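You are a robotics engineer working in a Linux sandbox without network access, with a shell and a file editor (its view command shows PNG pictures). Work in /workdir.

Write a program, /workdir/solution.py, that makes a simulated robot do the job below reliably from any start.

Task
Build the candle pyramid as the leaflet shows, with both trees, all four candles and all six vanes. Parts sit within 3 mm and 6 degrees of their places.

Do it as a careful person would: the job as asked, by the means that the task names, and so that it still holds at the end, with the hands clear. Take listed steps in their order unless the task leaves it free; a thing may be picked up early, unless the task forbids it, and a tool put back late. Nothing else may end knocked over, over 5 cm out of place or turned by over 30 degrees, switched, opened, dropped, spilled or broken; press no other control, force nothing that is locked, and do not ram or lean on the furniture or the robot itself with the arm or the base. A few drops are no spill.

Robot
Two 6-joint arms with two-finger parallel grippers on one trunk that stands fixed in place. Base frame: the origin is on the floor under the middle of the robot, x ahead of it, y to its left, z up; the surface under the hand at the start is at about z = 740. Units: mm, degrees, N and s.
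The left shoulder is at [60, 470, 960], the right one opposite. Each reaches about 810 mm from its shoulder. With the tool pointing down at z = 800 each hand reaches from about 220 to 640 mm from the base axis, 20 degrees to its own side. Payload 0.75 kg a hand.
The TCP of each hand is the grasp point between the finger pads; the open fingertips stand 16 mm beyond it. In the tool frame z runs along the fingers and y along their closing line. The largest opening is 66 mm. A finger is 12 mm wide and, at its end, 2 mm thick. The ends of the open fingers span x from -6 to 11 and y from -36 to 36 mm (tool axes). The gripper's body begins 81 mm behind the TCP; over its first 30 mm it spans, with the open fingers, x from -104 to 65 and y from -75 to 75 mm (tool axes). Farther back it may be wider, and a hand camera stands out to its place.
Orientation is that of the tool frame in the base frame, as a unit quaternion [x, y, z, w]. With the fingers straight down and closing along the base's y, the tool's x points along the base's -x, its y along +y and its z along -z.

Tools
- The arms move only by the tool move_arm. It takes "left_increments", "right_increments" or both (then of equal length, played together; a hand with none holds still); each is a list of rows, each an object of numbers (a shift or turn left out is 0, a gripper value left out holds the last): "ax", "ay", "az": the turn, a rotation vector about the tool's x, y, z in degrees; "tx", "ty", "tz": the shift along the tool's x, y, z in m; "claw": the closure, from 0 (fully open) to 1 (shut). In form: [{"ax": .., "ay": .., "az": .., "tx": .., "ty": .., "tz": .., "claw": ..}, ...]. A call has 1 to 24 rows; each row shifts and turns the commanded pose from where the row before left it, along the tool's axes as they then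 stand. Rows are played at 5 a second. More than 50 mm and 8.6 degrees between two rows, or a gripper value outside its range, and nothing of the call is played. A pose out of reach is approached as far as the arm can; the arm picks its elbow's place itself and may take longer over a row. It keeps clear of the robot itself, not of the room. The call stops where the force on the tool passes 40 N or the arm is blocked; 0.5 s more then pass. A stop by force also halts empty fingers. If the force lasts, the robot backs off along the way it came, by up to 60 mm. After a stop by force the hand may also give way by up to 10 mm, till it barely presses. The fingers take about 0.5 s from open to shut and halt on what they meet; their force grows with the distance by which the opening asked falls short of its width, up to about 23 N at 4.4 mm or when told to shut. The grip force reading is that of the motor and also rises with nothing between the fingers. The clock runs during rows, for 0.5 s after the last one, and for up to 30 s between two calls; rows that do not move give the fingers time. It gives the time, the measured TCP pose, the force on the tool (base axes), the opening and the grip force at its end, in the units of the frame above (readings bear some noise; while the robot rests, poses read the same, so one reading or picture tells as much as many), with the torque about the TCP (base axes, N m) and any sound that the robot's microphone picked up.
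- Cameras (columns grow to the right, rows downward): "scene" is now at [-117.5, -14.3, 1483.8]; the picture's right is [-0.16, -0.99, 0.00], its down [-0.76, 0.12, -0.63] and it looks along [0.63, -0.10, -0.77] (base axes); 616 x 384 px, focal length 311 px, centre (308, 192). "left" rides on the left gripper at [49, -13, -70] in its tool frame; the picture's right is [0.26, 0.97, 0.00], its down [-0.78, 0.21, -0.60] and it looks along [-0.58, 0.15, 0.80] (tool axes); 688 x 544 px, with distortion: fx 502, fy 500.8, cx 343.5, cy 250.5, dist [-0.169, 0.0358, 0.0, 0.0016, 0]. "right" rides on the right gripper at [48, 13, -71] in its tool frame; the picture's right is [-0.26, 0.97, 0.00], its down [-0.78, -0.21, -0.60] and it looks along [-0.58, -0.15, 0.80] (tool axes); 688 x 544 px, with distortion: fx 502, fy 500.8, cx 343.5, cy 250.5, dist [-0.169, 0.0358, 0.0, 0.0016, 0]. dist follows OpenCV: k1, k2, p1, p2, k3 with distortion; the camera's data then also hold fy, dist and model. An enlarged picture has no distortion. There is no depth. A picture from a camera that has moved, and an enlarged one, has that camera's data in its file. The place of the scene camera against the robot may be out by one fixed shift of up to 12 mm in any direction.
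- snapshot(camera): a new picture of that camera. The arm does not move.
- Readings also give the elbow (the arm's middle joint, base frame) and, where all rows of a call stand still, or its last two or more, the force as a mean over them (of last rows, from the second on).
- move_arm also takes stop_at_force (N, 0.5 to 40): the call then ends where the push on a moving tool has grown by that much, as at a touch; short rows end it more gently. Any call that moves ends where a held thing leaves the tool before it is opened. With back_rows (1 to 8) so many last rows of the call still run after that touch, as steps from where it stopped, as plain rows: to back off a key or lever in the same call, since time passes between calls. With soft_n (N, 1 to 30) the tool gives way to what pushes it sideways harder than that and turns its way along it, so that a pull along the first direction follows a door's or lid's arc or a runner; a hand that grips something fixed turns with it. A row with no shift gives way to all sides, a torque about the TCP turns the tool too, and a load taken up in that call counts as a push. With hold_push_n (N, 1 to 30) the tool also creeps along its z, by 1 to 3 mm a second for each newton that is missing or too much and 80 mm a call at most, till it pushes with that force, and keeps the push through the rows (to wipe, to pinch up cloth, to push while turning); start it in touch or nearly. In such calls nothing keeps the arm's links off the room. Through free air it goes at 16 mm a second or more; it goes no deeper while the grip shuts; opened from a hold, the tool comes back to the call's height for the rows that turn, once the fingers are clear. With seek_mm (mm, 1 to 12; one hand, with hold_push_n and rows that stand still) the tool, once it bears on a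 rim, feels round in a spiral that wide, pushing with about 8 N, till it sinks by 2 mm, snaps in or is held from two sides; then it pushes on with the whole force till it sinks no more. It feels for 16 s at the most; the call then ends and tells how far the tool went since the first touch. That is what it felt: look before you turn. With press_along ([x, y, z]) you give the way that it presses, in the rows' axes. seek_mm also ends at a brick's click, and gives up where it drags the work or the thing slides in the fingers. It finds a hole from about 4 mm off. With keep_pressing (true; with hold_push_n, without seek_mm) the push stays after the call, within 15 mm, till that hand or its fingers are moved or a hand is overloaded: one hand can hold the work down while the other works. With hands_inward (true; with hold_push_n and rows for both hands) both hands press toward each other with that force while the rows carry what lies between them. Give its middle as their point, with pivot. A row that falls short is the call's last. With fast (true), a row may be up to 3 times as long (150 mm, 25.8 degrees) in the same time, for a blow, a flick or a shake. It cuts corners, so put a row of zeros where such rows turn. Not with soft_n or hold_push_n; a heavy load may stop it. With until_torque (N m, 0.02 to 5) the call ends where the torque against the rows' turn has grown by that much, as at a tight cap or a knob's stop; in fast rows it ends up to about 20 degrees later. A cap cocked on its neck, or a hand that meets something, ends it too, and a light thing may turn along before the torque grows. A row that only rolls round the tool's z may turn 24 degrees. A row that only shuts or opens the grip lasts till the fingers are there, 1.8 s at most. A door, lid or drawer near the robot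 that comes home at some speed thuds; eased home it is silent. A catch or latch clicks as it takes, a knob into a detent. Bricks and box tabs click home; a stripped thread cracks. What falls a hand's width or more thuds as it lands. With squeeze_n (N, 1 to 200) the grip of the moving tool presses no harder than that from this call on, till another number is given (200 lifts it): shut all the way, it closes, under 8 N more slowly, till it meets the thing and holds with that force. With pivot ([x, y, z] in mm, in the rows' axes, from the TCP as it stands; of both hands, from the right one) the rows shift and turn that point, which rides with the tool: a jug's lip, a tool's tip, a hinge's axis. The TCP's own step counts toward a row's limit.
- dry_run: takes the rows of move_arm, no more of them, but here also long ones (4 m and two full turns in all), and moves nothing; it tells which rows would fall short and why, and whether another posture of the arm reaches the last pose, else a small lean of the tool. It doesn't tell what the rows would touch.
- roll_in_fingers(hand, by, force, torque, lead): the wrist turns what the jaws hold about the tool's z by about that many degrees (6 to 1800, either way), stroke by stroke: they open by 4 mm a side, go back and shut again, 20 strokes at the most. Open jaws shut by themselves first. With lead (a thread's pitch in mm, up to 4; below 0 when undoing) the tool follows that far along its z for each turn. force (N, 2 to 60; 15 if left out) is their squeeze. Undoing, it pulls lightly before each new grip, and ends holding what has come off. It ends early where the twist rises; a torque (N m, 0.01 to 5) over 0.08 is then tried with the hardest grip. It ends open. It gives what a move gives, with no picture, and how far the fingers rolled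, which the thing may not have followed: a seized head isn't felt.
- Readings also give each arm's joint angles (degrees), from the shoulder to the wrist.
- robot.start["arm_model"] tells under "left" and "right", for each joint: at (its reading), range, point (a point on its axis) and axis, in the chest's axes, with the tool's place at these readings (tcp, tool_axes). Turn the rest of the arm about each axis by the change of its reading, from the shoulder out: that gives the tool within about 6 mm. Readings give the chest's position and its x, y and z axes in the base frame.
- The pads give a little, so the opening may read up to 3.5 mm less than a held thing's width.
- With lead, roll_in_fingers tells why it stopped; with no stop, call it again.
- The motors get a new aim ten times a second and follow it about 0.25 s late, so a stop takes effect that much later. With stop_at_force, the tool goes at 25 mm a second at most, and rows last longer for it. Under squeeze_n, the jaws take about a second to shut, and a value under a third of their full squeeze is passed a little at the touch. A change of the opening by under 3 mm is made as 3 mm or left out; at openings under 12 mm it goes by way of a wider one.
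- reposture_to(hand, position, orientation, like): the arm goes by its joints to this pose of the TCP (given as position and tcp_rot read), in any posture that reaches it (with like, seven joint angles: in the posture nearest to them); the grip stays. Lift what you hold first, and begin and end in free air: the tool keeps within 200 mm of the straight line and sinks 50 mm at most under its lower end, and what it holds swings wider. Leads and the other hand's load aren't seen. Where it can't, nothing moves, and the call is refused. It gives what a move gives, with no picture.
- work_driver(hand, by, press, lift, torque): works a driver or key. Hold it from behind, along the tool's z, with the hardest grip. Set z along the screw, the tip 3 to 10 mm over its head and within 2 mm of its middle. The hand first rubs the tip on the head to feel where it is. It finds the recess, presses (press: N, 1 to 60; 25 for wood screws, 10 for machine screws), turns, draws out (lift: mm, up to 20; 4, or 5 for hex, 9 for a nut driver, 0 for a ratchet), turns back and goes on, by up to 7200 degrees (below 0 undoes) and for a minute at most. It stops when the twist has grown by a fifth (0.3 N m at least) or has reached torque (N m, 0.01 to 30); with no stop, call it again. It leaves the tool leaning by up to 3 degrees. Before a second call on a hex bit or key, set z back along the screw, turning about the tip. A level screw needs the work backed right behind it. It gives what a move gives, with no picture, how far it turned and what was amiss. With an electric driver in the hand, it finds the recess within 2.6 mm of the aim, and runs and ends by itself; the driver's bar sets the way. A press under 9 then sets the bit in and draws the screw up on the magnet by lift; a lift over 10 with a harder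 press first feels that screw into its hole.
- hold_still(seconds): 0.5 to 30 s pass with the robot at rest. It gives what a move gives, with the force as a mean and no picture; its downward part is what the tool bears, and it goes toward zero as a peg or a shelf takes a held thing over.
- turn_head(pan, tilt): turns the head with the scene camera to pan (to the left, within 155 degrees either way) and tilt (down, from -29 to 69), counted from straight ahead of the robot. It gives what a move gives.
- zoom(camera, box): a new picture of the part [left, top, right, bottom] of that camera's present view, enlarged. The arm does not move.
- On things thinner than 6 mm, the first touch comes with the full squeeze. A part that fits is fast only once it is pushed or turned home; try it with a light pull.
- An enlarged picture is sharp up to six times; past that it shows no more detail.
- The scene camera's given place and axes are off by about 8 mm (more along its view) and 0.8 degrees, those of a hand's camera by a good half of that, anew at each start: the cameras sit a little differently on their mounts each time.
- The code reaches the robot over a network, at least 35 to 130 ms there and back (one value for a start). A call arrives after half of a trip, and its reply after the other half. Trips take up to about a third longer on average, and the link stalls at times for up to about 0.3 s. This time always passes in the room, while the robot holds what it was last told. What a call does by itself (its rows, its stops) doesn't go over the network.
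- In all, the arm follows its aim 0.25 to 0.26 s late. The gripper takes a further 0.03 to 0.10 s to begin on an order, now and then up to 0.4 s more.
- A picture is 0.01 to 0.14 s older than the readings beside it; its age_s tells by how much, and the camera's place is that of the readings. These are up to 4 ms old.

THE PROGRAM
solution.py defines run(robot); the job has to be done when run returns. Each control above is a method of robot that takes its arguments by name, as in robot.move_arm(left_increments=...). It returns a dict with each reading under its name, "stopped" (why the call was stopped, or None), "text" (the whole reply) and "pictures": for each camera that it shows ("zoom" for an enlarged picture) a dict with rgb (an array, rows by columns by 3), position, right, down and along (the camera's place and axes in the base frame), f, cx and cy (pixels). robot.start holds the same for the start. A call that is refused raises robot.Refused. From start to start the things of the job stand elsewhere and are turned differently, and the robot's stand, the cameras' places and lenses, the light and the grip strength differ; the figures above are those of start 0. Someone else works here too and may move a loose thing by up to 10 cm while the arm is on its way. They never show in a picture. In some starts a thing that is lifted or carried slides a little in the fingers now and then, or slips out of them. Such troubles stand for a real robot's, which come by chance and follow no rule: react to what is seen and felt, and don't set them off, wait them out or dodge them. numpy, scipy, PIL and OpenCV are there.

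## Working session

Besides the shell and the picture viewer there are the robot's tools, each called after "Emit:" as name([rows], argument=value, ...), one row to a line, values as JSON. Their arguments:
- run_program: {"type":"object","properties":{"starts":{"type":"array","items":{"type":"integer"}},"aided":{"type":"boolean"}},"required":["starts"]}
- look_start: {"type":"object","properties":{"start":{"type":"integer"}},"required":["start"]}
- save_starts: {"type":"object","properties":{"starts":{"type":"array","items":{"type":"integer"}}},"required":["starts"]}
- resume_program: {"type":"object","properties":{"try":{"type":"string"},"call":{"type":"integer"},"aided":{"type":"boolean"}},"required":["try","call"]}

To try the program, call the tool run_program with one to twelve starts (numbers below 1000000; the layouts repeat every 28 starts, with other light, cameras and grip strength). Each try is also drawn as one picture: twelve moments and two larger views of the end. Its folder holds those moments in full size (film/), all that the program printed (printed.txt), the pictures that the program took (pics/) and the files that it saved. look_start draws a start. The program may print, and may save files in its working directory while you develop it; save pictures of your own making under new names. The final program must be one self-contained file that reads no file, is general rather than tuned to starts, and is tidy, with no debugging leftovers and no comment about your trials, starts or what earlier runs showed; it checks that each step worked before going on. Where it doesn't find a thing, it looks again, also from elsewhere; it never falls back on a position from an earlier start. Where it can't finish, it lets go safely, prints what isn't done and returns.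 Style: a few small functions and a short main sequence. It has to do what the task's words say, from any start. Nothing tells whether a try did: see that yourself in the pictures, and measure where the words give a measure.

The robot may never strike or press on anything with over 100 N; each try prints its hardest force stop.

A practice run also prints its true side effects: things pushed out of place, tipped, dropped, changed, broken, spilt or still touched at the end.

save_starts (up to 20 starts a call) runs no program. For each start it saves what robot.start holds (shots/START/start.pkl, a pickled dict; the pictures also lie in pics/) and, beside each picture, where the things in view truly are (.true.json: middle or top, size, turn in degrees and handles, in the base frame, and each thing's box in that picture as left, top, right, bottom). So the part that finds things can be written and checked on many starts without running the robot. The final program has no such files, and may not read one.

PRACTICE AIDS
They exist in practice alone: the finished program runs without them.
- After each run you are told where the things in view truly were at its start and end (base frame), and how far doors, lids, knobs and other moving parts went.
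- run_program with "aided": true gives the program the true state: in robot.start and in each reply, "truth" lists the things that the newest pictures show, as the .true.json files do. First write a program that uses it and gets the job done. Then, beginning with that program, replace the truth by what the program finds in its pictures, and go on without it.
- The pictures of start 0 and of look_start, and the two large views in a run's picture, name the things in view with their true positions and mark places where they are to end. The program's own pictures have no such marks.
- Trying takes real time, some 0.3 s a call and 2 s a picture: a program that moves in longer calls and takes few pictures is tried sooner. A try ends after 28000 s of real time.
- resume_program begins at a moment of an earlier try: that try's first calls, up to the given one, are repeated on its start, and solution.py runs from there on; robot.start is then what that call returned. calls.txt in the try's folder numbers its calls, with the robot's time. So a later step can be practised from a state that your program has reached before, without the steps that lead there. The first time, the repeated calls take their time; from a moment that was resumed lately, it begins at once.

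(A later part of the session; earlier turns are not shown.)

```bash
cd /workdir; cat src/l_hands.py src/m_main.py; cat dev/t_seq.py dev/rec.py
```

```text
# ---------------------------------------------------------------- picking, passing and placing

def grasp(arm, part, grip, width):
    """Goes in from the standoff and shuts the fingers on a part; gives the part's pose in the hand."""
    goal, opening = part.pose @ grip, arm.opening
    arm.settle(goal @ shift(z=-22), (0, 0, 12), (1.6, 1.6, 3))
    arm.line(goal @ shift(z=-8), stride=5.0, free=False)
    blocked = arm.feed(goal, goal[:3, 2]) > 3
    if not blocked:
        arm.open_to(0)
    print(f"   grasp miss {arm.miss(goal).round(1)} opening {arm.opening} width {width}")  #D
    if blocked or not max(width - 5, 0.3) < arm.opening < width + 3:
        let_go(arm, opening)
        raise Trouble(f"the fingers did not close on the {part.name} as expected")
    return inverse(grip @ shift(*(inverse(goal) @ arm.pose)[:3, 3] * [1, 0, 1]))


def take(arm, part, local):
    arm.load, arm.held_opening = part, arm.opening
    part.parent, part.local, part.seat, part.sure, part.views = arm.stance, local, None, False, []


def let_go(arm, opening):
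    arm.load = None
    arm.open_to(opening)
    arm.line(arm.pose @ shift(z=-STANDOFF), stride=6.0, free=False)


def pick(world, part, arm, way_in, grip, width, opening):
    """Looks at a part once more from just before it, takes it and lifts it."""
    world.park(arm.other)
    pictures = part.views or [zoom_on(world, part)]
    world.travel(arm, arm.true.joints_for(part.pose @ way_in @ shift(z=-STANDOFF)))
    arm.open_to(WIDEST)
    picture, part.sure = world.hand_picture(arm), False
    before = part.pose  #D
    unknowns = [Loose(part, spread(4, 4)), Drift(arm.stance, spread(0.5, 0.08))]
    outlines = fit(pictures + [picture], [part], world.things, unknowns, (16, 8, 4, 2))
    share = agreement([outline for outline in outlines if outline.picture is picture])[0]
    show(world, "standoff_" + part.name, [picture], part)  #D
    print(f"   standoff share {share:.2f} moved {offset(part.pose, before).round(1)}")  #D
    if share < 0.4:
        raise Trouble(f"the {part.name} is no longer where it was")
    arm.open_to(opening)
    part.pose = part.pose @ way_in @ inverse(grip)
    take(arm, part, grasp(arm, part, grip, width))
    arm.line(shift(z=LIFT) @ arm.pose, stride=4.0, free=False)
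    check_grip(world, arm, close_views(world, arm, part.centre)[0])


def draw_nearer(world, part):
    """Hooks the shut fingers behind a part that no grip reaches, and slides it toward the robot."""
    cost, *plan = hook_plan(world, part)
    if cost == np.inf:
        raise Trouble(f"no hand can take the {part.name} where it lies")
    arm, hand, pull = plan
    print(f"  hook {arm.side} at {hand[:3, 3].round()} lean {angle_between(hand[:3, 2], -UP):.0f} pull {pull.round()}")  #D
    world.park(arm.other)
    arm.open_to(0)
    world.travel(arm, arm.true.joints_for(shift(z=LIFT) @ hand))
    arm.settle(shift(z=9) @ hand, (0, 0, 16))
    arm.feed(hand, -UP, (0, 0, 16))
    show(world, "hook", [world.hand_picture(arm), zoom_on(world, part)], part)  #D
    arm.line(shift(*pull) @ hand, stride=3.0, free=False)
    show(world, "hooked", [world.hand_picture(arm), zoom_on(world, part)], part)  #D
    arm.line(shift(z=LIFT) @ arm.pose, stride=5.0, free=False)
    part.pose, part.sure = shift(*pull / 3) @ part.pose, False


def set_aside(world, arm):
    """Lays the held part on the table, feeling for it, so that it can be taken anew."""
    part, (cost, hand, opening) = arm.load, aside_plan(world, arm)
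    if cost == np.inf:
        raise Trouble(f"there is no room to lay the {part.name} down")
    world.park(arm.other)
    world.travel(arm, arm.true.joints_for(shift(z=LIFT) @ hand))
    arm.feed(hand, -UP, beyond=3.0)
    part.ride_on(None)
    let_go(arm, opening)


def hand_over(world, giver, joints, grip, width):
    """Passes the held part to the other hand."""
    part, taker = giver.load, giver.other
    world.park(taker)
    world.travel(giver, joints)
    taker.open_to(WIDEST)
    world.travel(taker, taker.true.joints_for(part.pose @ grip @ shift(z=-STANDOFF - 20)))
    pictures = [world.hand_picture(giver), zoom_on(world, part), world.hand_picture(taker)]
    check_grip(world, giver, pictures)
    unknowns = [Loose(part, in_fingers(giver, 1)), Drift(taker.stance, spread(1.5, 0.2)), Loose(pictures[1].camera, spread(0.01, 0.08))]
    outlines = fit(pictures, [part], world.things, unknowns, (12, 6, 3, 2))
    show(world, "meeting_" + part.name, pictures, part)  #D
    print(f"   meeting share {agreement(outlines)[0]:.2f} drift {taker.stance.drift.round(1)}")  #D
    taker.open_to(min(width + 14, WIDEST))
    take(taker, part, grasp(taker, part, grip, width))
    let_go(giver, min(giver.opening + 14, WIDEST))
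    check_grip(world, taker, close_views(world, taker, part.centre)[0])


def lower(arm, seat, attempt):
    """Lowers the held part from just over a mouth, a little to one side on later attempts; gives how far short it stays."""
    way, foot = -seat.pose[:3, 2], arm.load.local[:3, 3]
    aside = turn("z", 137.5 * attempt) @ shift(0.45 * np.sqrt(max(attempt - 1, 0))) @ turn("z", -137.5 * attempt)
    goal = seat.pose @ aside @ inverse(arm.load.local)
    arm.settle(shift(*-way * (STEPS[arm.load.name][2] + 3)) @ goal, foot, (0.8, 0.8, 1.5))
    return arm.feed(goal, way, foot, 1.5)


def insert(world, arm, seat):
    """Sets the held part into its seat, aiming anew whenever it is blocked."""
    depth = STEPS[arm.load.name][2]
    for attempt in range(10):
        aim(world, arm, seat)
        short = lower(arm, seat, attempt)
        print(f"   attempt {attempt} short {short:.1f}")  #D
        if short < 2.5:
            return
        arm.line(shift(z=depth + HOVER - 6 - short) @ arm.pose, stride=5.0, free=False)
        if attempt % 4 == 0:
            watch(world, arm, arm.load.position)
    raise Trouble(f"the {arm.load.name} does not go into its place")


def place(world, arm, seat, spin, opening):
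    part = arm.load
    part.local = part.local @ inverse(spin)
    world.park(arm.other)
    world.travel(arm, arm.true.joints_for(seat.pose @ shift(z=STEPS[part.name][2] + HOVER) @ inverse(part.local)))
    insert(world, arm, seat)
    part.ride_on(None)
    let_go(arm, opening)
    arm.open_to(WIDEST)
    confirm(world, arm, part, seat)


# ---------------------------------------------------------------- the job

def free_seats(world, name):
    carrier, places, _ = STEPS[name]
    seats = [Frame(place, world.one(carrier)) for place in places]
    if name == "hub":
        seats[0].local = seats[0].local @ turn("z", heading(world.one("base").pose[:, 0]) - heading(seats[0].pose[:, 0]))
    taken = [part.seat.local[:3, 3] for part in world.all(name) if part.seat is not None]
    return [seat for seat in seats if all(np.linalg.norm(seat.local[:3, 3] - other) > 5 for other in taken)]


def review(world, name):
    """Makes sure of the loose parts of a kind, searching for one if none is known; notes those that sit in a seat."""
    if not world.loose(name):
        take_stock(world)
    if not world.loose(name):
        hunt(world, name)
    for part in world.loose(name):
        if not part.sure:
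            locate(world, part)
    for part in world.loose(name):
        for seat in free_seats(world, name):
            if np.linalg.norm(part.centre - carry(seat.pose, part.middle)) < 3:
                sits(part, seat)


def fetch(world, name):
    """Picks up the part of a kind that is easiest to get into a seat, or else draws one nearer."""
    parts = [part for part in world.loose(name) if part.sure] or world.loose(name)
    cost, part, *plan = pick_plan(world, parts, free_seats(world, name))
    print(f"  pick {name} cost {cost:.1f} {plan[0].side} at {plan[2][:3, 3].round()} lean {angle_between((part.pose @ plan[1])[:3, 2], -UP):.0f} width {plan[3]} open {plan[4]:.0f} skew {angle_between(plan[1][:3, 1], plan[2][:3, 1]):.0f}")  #D
    if cost < np.inf:
        pick(world, part, *plan)
    else:
        draw_nearer(world, part)


def deliver(world, arm):
    """Gets the held part into a free seat, passing it between the hands where its grip does not suit."""
    name = arm.load.name
    seats = free_seats(world, name)
    for passes in (1, 0, None):
        direct = place_plan(world, arm, seats)
        if direct[0] < PASSING or passes is None:
            break
        cost, *plan = pass_plan(world, arm, next(itertools.islice(onward_costs(world, arm.load, seats), passes, None)), direct[0])
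        print(f"  pass cost {cost:.1f} direct {direct[0]:.1f}", plan and (plan[1][:3, 3].round(), arm.true.tool(plan[0])[:3, 3].round()))  #D
        if cost == np.inf:
            break
        hand_over(world, arm, *plan)
        arm = arm.other
    print(f"  place cost {direct[0]:.1f} {arm.side} open {direct[3]:.0f}")  #D
    if direct[0] == np.inf:
        raise Trouble(f"the {name} cannot be set in as it is held")
    place(world, arm, *direct[1:])


def advance(world, name):
    """Takes the next step toward seating one more part of a kind."""
    if not world.holders():
        review(world, name)
        if world.loose(name):
            fetch(world, name)
    for arm in world.holders():
        deliver(world, arm)


def recover(world, regrip):
    """Gets the hands clear after a setback, makes sure of what they hold, and looks the table over."""
    for arm in world.arms:
        if arm.has_lost_load():
            world.forget(arm.load)
            arm.load = None
        world.back_off(arm)
    for arm in world.holders():
        if regrip:
            set_aside(world, arm)
        else:
            world.park(arm)
            watch(world, arm, arm.load.centre)
            check_grip(world, arm, close_views(world, arm, arm.load.centre)[0])
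    take_stock(world)


def complete(world, name):
    """Fills all seats for a kind of part, as long as there is progress."""
    tries, setbacks, shaken = 0, 0, False
    while free_seats(world, name):
        missing, tries = len(free_seats(world, name)), tries + 1
        print(name, "try", tries, "call", callno(world), "cpu", round(_tm.process_time()))  #D
        if tries > 12:
            raise Trouble(f"a {name} could not be set in")
        try:
            if shaken:
                recover(world, regrip=setbacks > 1)
            shaken = False
            advance(world, name)
        except SETBACKS as trouble:
            print("Setback:", trouble)
            _tb.print_exc(file=_sys.stdout) if not isinstance(trouble, Trouble) else 0  #D
            setbacks, shaken = setbacks + 1 if world.holders() else 0, True
        if len(free_seats(world, name)) < missing:
            tries = setbacks = 0
            dump_state(world, name + str(COUNTS[name] - missing + 1))  #D


def prepare(world):
    """Finds the fixtures and calibrates the arms and cameras against them."""
    for _ in range(3):
        world.things = []
        try:
            survey = world.survey()
            find_fixtures(world, survey)
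            share = calibrate(world, survey)
            print("calibrated", share)  #D
            if share > 0.6:
                return
        except SETBACKS as trouble:
            print("Setback:", trouble)
    raise Trouble("the base and the boards could not be made out")


def build(world):
    for _ in range(3):
        for name in STEPS:
            if free_seats(world, name):
                take_stock(world)
                complete(world, name)
        if inspect(world):
            return
    raise Trouble("some parts do not stay in their places")


def withdraw(world):
    """Lays down what is still held and takes the hands out of the way."""
    for arm in world.arms:
        try:
            world.back_off(arm)
            if arm.load is not None and not arm.has_lost_load():
                set_aside(world, arm)
            world.park(arm)
        except SETBACKS as trouble:
            print("Setback:", trouble)


def run(robot):
    world = World(robot)
    try:
        prepare(world)
        dump_state(world, "calibrated")  #D
        build(world)
        print("The pyramid is built.")
    except SETBACKS as trouble:
        seated = [part.name for part in world.things if part.seat is not None]
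        print(f"Not finished: {trouble}. Still to be set in:",
              ", ".join(f"{count - seated.count(name)} x {name}" for name, count in COUNTS.items() if seated.count(name) < count))
    withdraw(world)
import os, glob
def run(robot):
    cfg=eval(open('/workdir/dev/cfg.txt').read())
    w=restore_state(robot,glob.glob(f"/workdir/runs/{cfg['state'][0]}*/state_{cfg['state'][1]}.pkl")[0])
    for t in w.things: t.__dict__.setdefault('views',[])
    try:
        for name in STEPS:
            if free_seats(w,name): take_stock(w); complete(w,name)
            if name==cfg.get('until'): return
        print(inspect(w))
    finally: dump_state(w,'last')
# ---- dev recorder
import pickle as _pk, time as _tm, traceback as _tb
np.set_printoptions(precision=2,suppress=True,linewidth=220)
class Rec:
    def __init__(s,robot):
        s._r=robot; s.start=robot.start; s.Refused=robot.Refused; s.log=[s._strip('start',{},robot.start)]; s.tag=None
    def _strip(s,name,k,r):
        d={a:b for a,b in r.items() if a!='pictures'}
        if r.get('pictures'): d['pictures']={c:{**p,'rgb':cv2.imencode('.png',p['rgb'],[cv2.IMWRITE_PNG_COMPRESSION,1])[1].tobytes()} for c,p in r['pictures'].items()}
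        d['call']=name; d['args']=k; d['tag']=getattr(s,'tag',None) if 'tag' in s.__dict__ else None; return d
    def __getattr__(s,name):
        def f(**k):
            r=getattr(s._r,name)(**k); s.log.append(s._strip(name,k,r)); return r
        return f
    def save(s): _pk.dump(s.log,open('log.pkl','wb'))
def recorded(fn):
    def run(robot):
        r=Rec(robot); t=_tm.process_time()
        try: fn(r)
        except Exception: _tb.print_exc(file=__import__('sys').stdout)
        finally: r.save(); print('calls',len(r.log),'cpu',round(_tm.process_time()-t))
    return run
import sys as _sys, types as _ty, os as _os
_m=_ty.ModuleType('sol'); _sys.modules['sol']=_m
for _k,_v in list(globals().items()):
    if isinstance(_v,type) and _v.__module__==Rec.__module__ and _k!='Rec': _v.__module__='sol'; setattr(_m,_k,_v)
class _P(_pk.Pickler):
    def persistent_id(s,o):
        if isinstance(o,Rec): return ('robot',)
        if isinstance(o,np.ndarray) and o.ndim==3 and o.size>300000: return ('rgb',cv2.imencode('.png',np.clip(o+.5,0,255).astype(np.uint8),[cv2.IMWRITE_PNG_COMPRESSION,1])[1].tobytes())
        if isinstance(o,list):
            for k,v in SHAPES.items():
                if o is v: return ('shape',k)
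class _U(_pk.Unpickler):
    robot=None
    def persistent_load(s,p): return s.robot if p[0]=='robot' else SHAPES[p[1]] if p[0]=='shape' else cv2.imdecode(np.frombuffer(p[1],np.uint8),1).astype(np.float32)
def callno(w): return len(w.robot.log)-1+getattr(w,'call0',0)
def dump_state(w,name):
    _P(open(f'state_{name}.pkl','wb')).dump((callno(w),w)); print('STATE',name,'call',callno(w))
def restore_state(robot,path):
    u=_U(open(path,'rb')); u.robot=robot; c,w=u.load(); w.call0=c; return w
def show(w,tag,pictures,focus=None):
    import os; os.makedirs('ov',exist_ok=True); ims=[]; t0=_tm.process_time()
    for p in pictures:
        im=np.clip(p.rgb*1.3,0,255).astype(np.uint8); eye=p.camera.position; bodies=w.things+p.grippers
        for b in bodies:
            if not in_view(p,b) or b.name in('leaflet','link','palm') or (focus is not None and np.linalg.norm(b.centre-focus.centre)>b.radius+focus.radius+20): continue
            X=carry(b.pose,np.vstack([s.edges(carry(inverse(b.pose),eye),5/p.scale(b.centre)) for s in b.solids])[:,:3]); X=X[(X-eye)@p.camera.pose[:3,2]>20]; X=X[p.shows(p.project(X))]
            if not len(X): continue
            X=X[cast([o for o in bodies if in_view(p,o)],eye,unit(X-eye))[0]>np.linalg.norm(X-eye,axis=1)-2]; q=np.rint(p.project(X)).astype(int)
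            for a,c in ((0,0),(0,1),(1,0),(1,1)): im[q[:,1]+a,q[:,0]+c]=(0,255,255) if b is focus else (255,0,255)
        ims.append(cv2.resize(im,None,fx=480/im.shape[0],fy=480/im.shape[0],interpolation=cv2.INTER_AREA))
    _P(open(f"ov/{callno(w):04d}_{tag}.pkl",'wb')).dump((w,pictures,focus))
    cv2.imwrite(f"ov/{callno(w):04d}_{tag}.jpg",np.hstack([cv2.resize(i,(i.shape[1],480)) for i in ims])[...,::-1],[cv2.IMWRITE_JPEG_QUALITY,88])
```

```bash
cd /workdir; cat src/d_vision.py src/e_kin.py
```

```text
# ---------------------------------------------------------------- pictures

def tones(rgb):
    """Brightness and two colour ratios, as logarithms."""
    r, g, b = np.log(np.moveaxis(rgb, -1, 0) + 4.0)
    return np.stack([(r + g + b) / 3, r - g, b - g], -1)


def colour_table():
    """For each tone of a fine grid, the chance that it belongs to each material."""
    tone = DIMMEST + TONE_STEP * np.moveaxis(np.indices(TONE_COUNT), 0, -1).reshape(-1, 3)
    density = np.zeros((len(tone), len(MATERIALS)))
    for material, mean, width, trend in COLOURS:
        away = tone - mean
        away[:, 1:] -= away[:, :1] * trend
        density[:, material] += (1 + np.sum((away / width) ** 2, 1) / 8) ** -5.5 / np.prod(width)
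    return (density / (density.sum(1, keepdims=True) + 0.5)).astype(np.float32)


DIMMEST, TONE_STEP, TONE_COUNT = np.float32([2.2, -1.1, -1.3]), np.float32([0.08, 0.025, 0.025]), (44, 116, 66)
CHANCES = colour_table()


def colour_index(rgb):
    level = np.clip((tones(rgb) - DIMMEST) / TONE_STEP + 0.5, 0, np.float32(TONE_COUNT) - 1).astype(np.int32)
    return (level[..., 0] * TONE_COUNT[1] + level[..., 1]) * TONE_COUNT[2] + level[..., 2]


def camera_pose(shot):
    pose = shift(*shot["position"])
    pose[:3, :3] = Rotation.from_matrix(np.c_[shot["right"], shot["down"], shot["along"]]).as_matrix()
    return pose


class Picture:
    """A picture without distortion and colour cast, taken by the camera whose frame is given."""

    def __init__(self, shot, camera, gain=1.0, grippers=()):
        self.camera, self.f, self.middle = camera, shot["f"], np.array([shot["cx"], shot["cy"]], float)
        self.grippers = list(grippers)
        rgb = shot["rgb"].astype(np.float32)
        if "dist" in shot:
            lens = np.array([[self.f, 0, shot["cx"]], [0, shot["fy"], shot["cy"]], [0, 0, 1]])
            self.middle = self.middle + 40
            ideal = np.array([[self.f, 0, self.middle[0]], [0, self.f, self.middle[1]], [0, 0, 1]])
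            size = rgb.shape[1] + 80, rgb.shape[0] + 80
            maps = cv2.initUndistortRectifyMap(lens, np.array(shot["dist"], float), None, ideal, size, cv2.CV_32FC1)
            rgb = cv2.remap(rgb, *maps, cv2.INTER_LINEAR, borderValue=(20, 20, 20))
        else:
            self.middle = self.middle - 0.5
        self.rgb = cv2.GaussianBlur(rgb * np.float32(gain), (0, 0), 0.6)
        self.size = np.array(rgb.shape[1::-1])

    def project(self, points):
        seen = carry(inverse(self.camera.pose), points)
        return self.middle + self.f * seen[..., :2] / np.maximum(seen[..., 2:], 1.0)

    def rays(self, pixels):
        flat = (np.asarray(pixels, float) - self.middle) / self.f
        return unit(np.concatenate([flat, np.ones(flat.shape[:-1] + (1,))], -1)) @ self.camera.pose[:3, :3].T

    def on_level(self, pixels, height):
        """Where the sight lines of some pixels meet a level plane."""
        eye, rays = self.camera.position, self.rays(pixels)
        return eye + rays * (height - eye[2]) / rays[..., 2:]

    def shows(self, pixels, margin=3):
        return np.all((pixels >= margin) & (pixels < self.size - 1 - margin), -1)

    def sample(self, pixels):
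        pixels = pixels.astype(np.float32)
        return cv2.remap(self.rgb, pixels[..., 0], pixels[..., 1], cv2.INTER_LINEAR, borderValue=(20, 20, 20))

    def chances(self):
        return CHANCES[colour_index(self.rgb)]

    def scale(self, point):
        """Pixels to the mm at a point."""
        return self.f / max(np.linalg.norm(point - self.camera.position), 30.0)


def step_down(chance, dark):
    """How much a chance falls at each place along lines, unless it is the robot that follows."""
    fall = np.maximum(chance[:, :-6], chance[:, 1:-5]) - np.minimum(chance[:, 5:-1], chance[:, 6:])
    return np.maximum(fall, 0) * (1 - np.maximum(dark[:, 5:-1], dark[:, 6:]))


class Outline:
    """Points on the outline of a body that nothing hides in a picture."""

    def __init__(self, picture, body, scene, most=260):
        self.picture, self.body = picture, body
        eye, pose = picture.camera.position, body.pose
        self.spacing = max(3.5 / picture.scale(body.centre), 12 * body.radius / most)
        edges = [solid.edges(carry(inverse(pose), eye), self.spacing) for solid in body.solids]
        solid = np.repeat(np.arange(len(edges)), [len(e) for e in edges])
        edges = np.vstack(edges)
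        points = carry(pose, edges[:, :3])
        pixels = picture.project(points)
        shown = picture.shows(pixels) & ((points - eye) @ picture.camera.pose[:3, 2] > 15)
        edges, solid, points, pixels = edges[shown], solid[shown], points[shown], pixels[shown]
        along = unit(picture.project(points + 0.01 * edges[:, 3:6] @ pose[:3, :3].T) - pixels)
        outward = picture.project(points + 0.01 * edges[:, 6:] @ pose[:3, :3].T) - pixels
        normals = along[:, ::-1] * [1, -1]
        normals *= np.where(np.sum(normals * outward, 1) < 0, -1, 1)[:, None]
        bodies = [body] + [other for other in scene + picture.grippers if other is not body]
        probes = np.vstack([pixels - 0.7 * normals, pixels + 2.0 * normals])
        depth, material, number = (a.reshape(2, -1) for a in cast(bodies, eye, picture.rays(probes)))
        slack = 1.0 + 8.0 / picture.scale(body.centre)
        clear = (number[0] == solid) & (depth[1] > np.linalg.norm(points - eye, axis=1) - slack)
        clear &= material[0] != material[1]
        self.points, self.normals, self.solid = edges[clear, :3], normals[clear], solid[clear]
        self.inner, self.outer = material[0][clear], material[1][clear]

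    def pixels(self):
        return self.picture.project(carry(self.body.pose, self.points))

    def measure(self, width):
        """Looks across the outline, within width pixels, for the step from the body's colour to another."""
        pixels, count = self.pixels(), len(self.points)
        self.found, self.weight, self.hidden = pixels, np.zeros(count), np.zeros(count, bool)
        if not count:
            return
        steps = np.arange(-int(width) - 3, int(width) + 4)
        line = pixels[:, None] + steps[:, None] * self.normals[:, None]
        side = self.normals[:, None, ::-1] * [1, -1]
        rgb = sum(self.picture.sample(line + k * side) for k in (-1, 0, 1)) / 3
        index, row = colour_index(rgb), np.arange(count)
        own, dark = CHANCES[index, self.inner[:, None]], CHANCES[index, ROBOT]
        dark = dark * ((self.inner < ROBOT) & (self.outer != ROBOT))[:, None]
        shade = 1 - rgb[..., 0] / (rgb[..., 0].max(1, keepdims=True) + 1)
        own = np.where(self.inner[:, None] == HOLE, np.minimum(2.5 * shade, 1), own)
        slope = np.linalg.norm(rgb[:, 2:] - rgb[:, :-2], axis=2)
        before, here, after = slope[:, 1:-3], slope[:, 2:-2], slope[:, 3:-1]
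        behind = CHANCES[index, self.outer[:, None]] * (self.outer < ROBOT)[:, None]
        score = np.maximum(step_down(own, dark), 0.6 * step_down(behind[:, ::-1], dark[:, ::-1])[:, ::-1])
        score = score * here / (here + 8) * (here >= before) * (here > after)
        peak = np.argmax(score * np.exp(-(steps[3:-3] / (width + 1.0)) ** 2), 1)
        a, b, c = before[row, peak], here[row, peak], after[row, peak]
        distance = steps[3:-3][peak] + np.clip(0.5 * (a - c) / np.minimum(a - 2 * b + c, -1e-6), -0.5, 0.5)
        self.found = pixels + distance[:, None] * self.normals
        self.weight = np.where(score[row, peak] > 0.15, score[row, peak], 0)
        self.hidden = dark[:, len(steps) // 2 - 2:len(steps) // 2 + 4].max(1) > 0.6

    def misses(self):
        return np.sum((self.found - self.pixels()) * self.normals, 1)

    def gradient(self, frame):
        """How the outline moves across itself, in pixels, for a nudge of the frame."""
        sign = self.body.rides_on(frame) - self.picture.camera.rides_on(frame)
        if not sign:
            return np.zeros((len(self.points), 6))
        camera, points = self.picture.camera.pose, carry(self.body.pose, self.points)
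        seen = carry(inverse(camera), points)
        pull = np.c_[self.normals, -np.sum(self.normals * seen[:, :2], 1) / seen[:, 2]]
        pull = (pull * self.picture.f / seen[:, 2:]) @ camera[:3, :3].T
        return sign * np.c_[pull, np.radians(np.cross(points - frame.position, pull))]


# ---------------------------------------------------------------- fitting

def line_up(picture, outlines, reach, roll):
    """The turn of the camera that best lays the outlines on the picture's colours, and how well they then lie."""
    pixels = np.vstack([o.pixels() for o in outlines])
    normals = np.vstack([o.normals for o in outlines])
    inner = np.concatenate([o.inner for o in outlines])
    if len(pixels) < 10:
        return np.zeros(6), 0.0
    shrink = max(1, int(reach / 14))
    chances = cv2.blur(picture.chances(), (shrink + 1, shrink + 1))[::shrink, ::shrink]
    span = int(reach / shrink) + 1
    chances = np.pad(chances, ((2 * span + 8,) * 2, (2 * span + 8,) * 2, (0, 0)))
    pick = np.linspace(0, len(pixels) - 1, min(len(pixels), 500)).astype(int)
    pixels, normals, inner = pixels[pick], normals[pick], inner[pick]
    middle, window = pixels.mean(0), np.arange(-span, span + 1)
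    stride = np.degrees(1.5 * shrink / (pixels.std(0).max() + 1))
    top = -np.inf, None, None
    for angle in np.arange(-int(roll / stride), int(roll / stride) + 1) * stride:
        turned = ((pixels - middle) @ turn("z", angle)[:2, :2].T + middle) / shrink + 2 * span + 8
        score = 0.0
        for side in (1, -1):
            spot = np.rint(turned - side * 1.6 * normals).astype(int)
            u, v = np.clip(spot, span, np.array(chances.shape[1::-1]) - span - 1).T
            score = score + side * chances[v[:, None, None] + window[:, None], u[:, None, None] + window,
                                           inner[:, None, None]].mean(0)
        score = score - 0.02 * (window[:, None] ** 2 + window ** 2) / span ** 2
        v, u = np.unravel_index(score.argmax(), score.shape)
        if score[v, u] > top[0]:
            top = score[v, u], angle, np.array([window[u], window[v]]) * shrink
    score, angle, slide = top
    moved = (pixels - middle) @ turn("z", angle)[:2, :2].T + middle + slide
    spin = Rotation.align_vectors(picture.rays(pixels), picture.rays(moved))[0]
    return np.r_[0, 0, 0, spin.as_rotvec(degrees=True)], score


def spread(shifts, turns):
    """The covariance of a pose from its standard deviations."""
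    return np.diag(np.r_[np.ones(3) * shifts, np.ones(3) * turns] ** 2)


class Loose:
    """A frame that a fit may move, held to where it was expected by its covariance."""

    def __init__(self, frame, covariance):
        self.frame, self.home, self.covariance = frame, frame.local, covariance

    def strain(self):
        frame = self.frame
        return offset(frame.pose, self.home if frame.parent is None else frame.parent.pose @ self.home)

    def slopes(self, outline):
        return outline.gradient(self.frame)

    def move(self, step):
        self.frame.pose = nudged(self.frame.pose, step)


def fit(pictures, bodies, scene, unknowns, widths=(8, 4, 2)):
    """Moves the unknowns till the bodies' outlines lie on the pictures' edges, and gives the outlines."""
    stiffness = block_diag(*(np.linalg.inv(unknown.covariance) for unknown in unknowns))
    ends = np.cumsum([len(unknown.covariance) for unknown in unknowns])
    for width in widths:
        outlines = [Outline(p, b, scene) for p in pictures for b in bodies if in_view(p, b)]
        outlines = [outline for outline in outlines if len(outline.points)]
        for outline in outlines:
            outline.measure(width)
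        for _ in range(3):
            normal, push = stiffness.copy(), -stiffness @ np.concatenate([u.strain() for u in unknowns])
            for outline in outlines:
                miss, slopes = outline.misses(), np.hstack([u.slopes(outline) for u in unknowns])
                blur = np.hypot(0.5, 0.12 * outline.picture.scale(outline.body.centre))
                weight = outline.weight / (1 + (miss / max(0.35 * width, blur)) ** 2) ** 2
                weight = weight / (blur ** 2 * (2 + outline.weight.sum() / 30))
                normal += slopes.T @ (weight[:, None] * slopes)
                push += slopes.T @ (weight * miss)
            for unknown, step in zip(unknowns, np.split(np.linalg.solve(normal, push), ends[:-1])):
                unknown.move(step)
    for unknown, variances in zip(unknowns, np.split(np.diag(np.linalg.inv(normal)), ends[:-1])):
        unknown.doubt = np.sqrt(variances)
    return outlines


def in_view(picture, body):
    seen = carry(inverse(picture.camera.pose), body.centre)
    margin = body.radius * 1.5 * picture.f / max(seen[2], 1.0)
    return seen[2] > -body.radius and (seen[2] < 1.5 * body.radius or picture.shows(picture.project(body.centre), -margin))


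def agreement(outlines, body=None):
    """The share of the outline, where the robot doesn't hide it, that lies on an edge; and that many points."""
    hits = total = 0
    for outline in outlines:
        if body in (None, outline.body):
            limit = np.hypot(1.1, 0.3 * outline.picture.scale(outline.body.centre))
            close = (outline.weight > 0) & (np.abs(outline.misses()) < limit)
            hits, total = hits + close.sum(), total + (close | ~outline.hidden).sum()
    return hits / max(total, 1), hits


# ---------------------------------------------------------------- searching

def silhouette(picture, solids, pose, shrink):
    """The polygon and material of each solid in a shrunken picture, the farthest first."""
    found = []
    for solid in (solid for solid in solids if solid.material != HOLE):
        points = carry(pose, solid.corners)
        pixels = np.clip((picture.project(points) + 0.5) / shrink - 0.5, -4000, 4000)
        found.append((np.linalg.norm(points.mean(0) - picture.camera.position) - points[:, 2].max(),
                      cv2.convexHull(pixels.astype(np.float32))[:, 0], solid.material))
    return [(polygon, material) for _, polygon, material in sorted(found, key=lambda entry: -entry[0])]


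def paint(canvas, polygons, origin=0):
    for polygon, material in polygons:
        cv2.fillConvexPoly(canvas, np.rint((polygon - origin) * 8).astype(np.int32), material + 1, shift=3)
    return canvas


class Search:
    """Finds bodies in a picture by how well their silhouettes cover colour that nothing known explains."""

    def __init__(self, picture, scene, shrink, region=None):
        self.picture, self.shrink = picture, shrink
        self.grounds = [body for body in scene if body.solids[0].material in (BOARD, BASE)]
        width, height = picture.size // shrink
        rgb = cv2.resize(picture.rgb[:height * shrink, :width * shrink], (width, height), interpolation=cv2.INTER_AREA)
        chances = CHANCES[colour_index(rgb)]
        self.evidence = (2 * chances - 1) * (1 - 0.7 * chances[..., ROBOT, None])
        if region is not None:
            pixels = shrink * (np.indices((width, height)).T[::4, ::4] + 2)
            inside = (inset(region, picture.on_level(pixels, TABLE)) > 0) & (picture.rays(pixels)[..., 2] < 0)
            self.evidence *= inside.repeat(4, 0).repeat(4, 1)[:height, :width, None]
        for body in scene:
            self.explain(body)

    def explain(self, body):
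        """Takes the weight off the pixels that a known body covers, unless things may lie on it there."""
        solids = [solid for solid in body.solids if solid.material not in (BOARD, BASE)]
        if in_view(self.picture, body):
            polygons = silhouette(self.picture, solids, body.pose, self.shrink)
            covered = cv2.dilate(paint(np.zeros(self.evidence.shape[:2], np.uint8), polygons), np.ones((3, 3))) > 0
            self.evidence[covered] = np.minimum(self.evidence[covered], 0) * 0.3

    def seeds(self, material, size, count):
        """Points on the table, or on what stands there, around which there is much of a material."""
        sigma = size * self.picture.f / self.shrink / (1.3 * (self.picture.camera.position[2] - TABLE))
        mass = cv2.GaussianBlur(np.maximum(self.evidence[..., material], 0), (0, 0), sigma)
        peaks = (mass >= cv2.dilate(mass, np.ones((int(sigma) * 2 + 1,) * 2))) & (mass > 0.08)
        pixels = np.argwhere(peaks)[np.argsort(-mass[peaks])[:count], ::-1] * self.shrink + self.shrink / 2
        eye, rays = self.picture.camera.position, self.picture.rays(pixels.reshape(-1, 2))
        return eye + rays * cast(self.grounds, eye, rays)[0][:, None]

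    def match(self, body, pose, reach):
        """The area that the body explains when slid level by up to reach to its best place, and its pose there."""
        centre = carry(pose, body.middle)
        polygons, scale = silhouette(self.picture, body.solids, pose, self.shrink), self.picture.scale(centre) / self.shrink
        corners, span = np.vstack([polygon for polygon, _ in polygons]), int(np.ceil(reach * scale))
        low, high = np.floor(corners.min(0)).astype(int), np.ceil(corners.max(0)).astype(int) + 1
        if (high - low).max() > 700:
            return 0.0, pose
        labels, score = paint(np.zeros((high - low)[::-1], np.uint8), polygons, low), 0.0
        for material in {material for _, material in polygons}:
            window = cut_out(self.evidence[..., material], low - span, high + span)
            score = score + cv2.matchTemplate(window, np.float32(labels == material + 1), cv2.TM_CCORR)
        v, u = np.unravel_index(score.argmax(), score.shape)
        moved = self.picture.on_level(self.picture.project(centre) + self.shrink * (np.array([u, v]) - span), centre[2])
        return score[v, u] / scale ** 2, shift(*(moved - centre)) @ pose

    def polish(self, body, pose, axes):
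        """Turns a pose step by step about some of the body's axes, while the match gets better."""
        found, middle = self.match(body, pose, 6), shift(*body.middle)
        for step in (10, 5, 5, 2.5):
            for axis, way in itertools.product(axes, (step, -step)):
                found = best([found, self.match(body, found[1] @ middle @ turn(axis, way) @ inverse(middle), 5)])
        return found

    def poses(self, body, turns, seed, reach, count):
        """The best poses that differ clearly, out of some turns of a body that rests near a seed."""
        tried = []
        for pose in turns:
            centre = carry(pose, body.middle)
            level = seed[2] + centre[2] - carry(pose, body.corners)[:, 2].min()
            there = self.picture.on_level(self.picture.project(seed), level)
            tried.append(self.match(body, shift(*(there - centre)) @ pose, reach))
        kept = []
        for score, pose in sorted(tried, key=lambda entry: -entry[0]):
            if len(kept) < count and all(apart(body, pose, other) > 14 for _, other in kept):
                kept.append(self.match(body, self.match(body, pose, reach)[1], reach / 3))
        return kept


def cut_out(image, low, high):
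    """A window of an image, with a slight doubt where it reaches beyond."""
    window = np.full((high - low)[::-1], -0.1, np.float32)
    a, b = np.clip([low, high], 0, image.shape[::-1])
    if (b > a).all():
        window[a[1] - low[1]:b[1] - low[1], a[0] - low[0]:b[0] - low[0]] = image[a[1]:b[1], a[0]:b[0]]
    return window


def apart(body, one, two):
    """How far the shape of a body at one pose lies from that at another."""
    return cKDTree(carry(two, body.corners)).query(carry(one, body.corners))[0].max()


# ---------------------------------------------------------------- arm geometry

SIDES = {"left": -1, "right": 1}
UPPER_ARM, CRANK, FOREARM, HAND = np.hypot(60, 300), np.degrees(np.arctan2(60, 300)), 300.0, 200.0
LOWEST_JOINTS = np.array([-170.0, -100, 17, -170, 9, -170])
HIGHEST_JOINTS = np.array([170.0, 67, 165, 170, 122, 170])


class Linkage:
    """The links and joints of an arm, from its shoulder out."""

    def __init__(self, side):
        self.side, self.shoulder = side, shift(60, -470 * SIDES[side], 960)

    def links(self, q):
        """The pose after each joint, and last that of the tool."""
        s, q = SIDES[self.side], np.moveaxis(q, -1, 0)
        steps = [self.shoulder @ turn("z", s * q[0]), turn("y", q[1]), shift(60, 0, 300) @ turn("y", q[2]),
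                 shift(z=FOREARM) @ turn("z", s * q[3]), turn("y", q[4]), turn("z", s * q[5]), shift(z=HAND)]
        return list(itertools.accumulate(steps, np.matmul))

    def tool(self, q):
        return self.links(q)[-1]

    def jacobian(self, q, point):
        """The nudge of a frame at a point of the hand for one degree of each joint."""
        poses = self.links(q)[:6]
        axes = np.array([p[:3, 1] if k in (1, 2, 4) else SIDES[self.side] * p[:3, 2] for k, p in enumerate(poses)])
        return np.c_[np.radians(np.cross(axes, [point - p[:3, 3] for p in poses])), axes].T

    def joints_for(self, poses):
        """Joint angles for tool poses, with the elbow up and the wrist bent forward; not a number if too far."""
        s, poses = SIDES[self.side], inverse(self.shoulder) @ poses
        x, y, z = np.moveaxis(poses[..., :3, 3] - HAND * poses[..., :3, 2], -1, 0)
        waist, out = np.arctan2(y, x), np.hypot(x, y)
        with np.errstate(invalid="ignore"):
            elbow = np.arccos((out ** 2 + z ** 2 - UPPER_ARM ** 2 - FOREARM ** 2) / (2 * UPPER_ARM * FOREARM))
        lean = np.arctan2(out, z) - np.arctan2(FOREARM * np.sin(elbow), UPPER_ARM + FOREARM * np.cos(elbow))
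        cw, sw, cf, sf = np.cos(waist), np.sin(waist), np.cos(lean + elbow), np.sin(lean + elbow)
        forearm = np.array([[cw * cf, sw * cf, -sf], [-sw, cw, 0 * cw], [cw * sf, sw * sf, cf]])
        wrist = np.moveaxis(forearm, (0, 1), (-2, -1)) @ poses[..., :3, :3]
        q = [s * waist, lean, elbow, s * np.arctan2(wrist[..., 1, 2], wrist[..., 0, 2]),
             np.arccos(np.clip(wrist[..., 2, 2], -1, 1)), s * np.arctan2(wrist[..., 2, 1], -wrist[..., 2, 0])]
        return np.degrees(np.stack(q, -1)) + [0, -CRANK, CRANK, 0, 0, 0]

    def read(self, reply):
        """The joint angles of a reply, refined by the tool's pose, which is read more finely."""
        q, pose = np.delete(reply[self.side + "_joint angles"], 2), shift(*reply[self.side + "_position"])
        pose[:3, :3] = Rotation.from_quat(reply[self.side + "_tcp_rot"]).as_matrix()
        trust = np.array([0.3, 0.3, 0.3, 0.8, 0.8, 0.8])
        slopes = np.vstack([trust[:, None] * self.jacobian(q, pose[:3, 3]), np.eye(6)])
        return q + np.linalg.lstsq(slopes, np.r_[trust * offset(pose, self.tool(q)), np.zeros(6)], rcond=None)[0]
```

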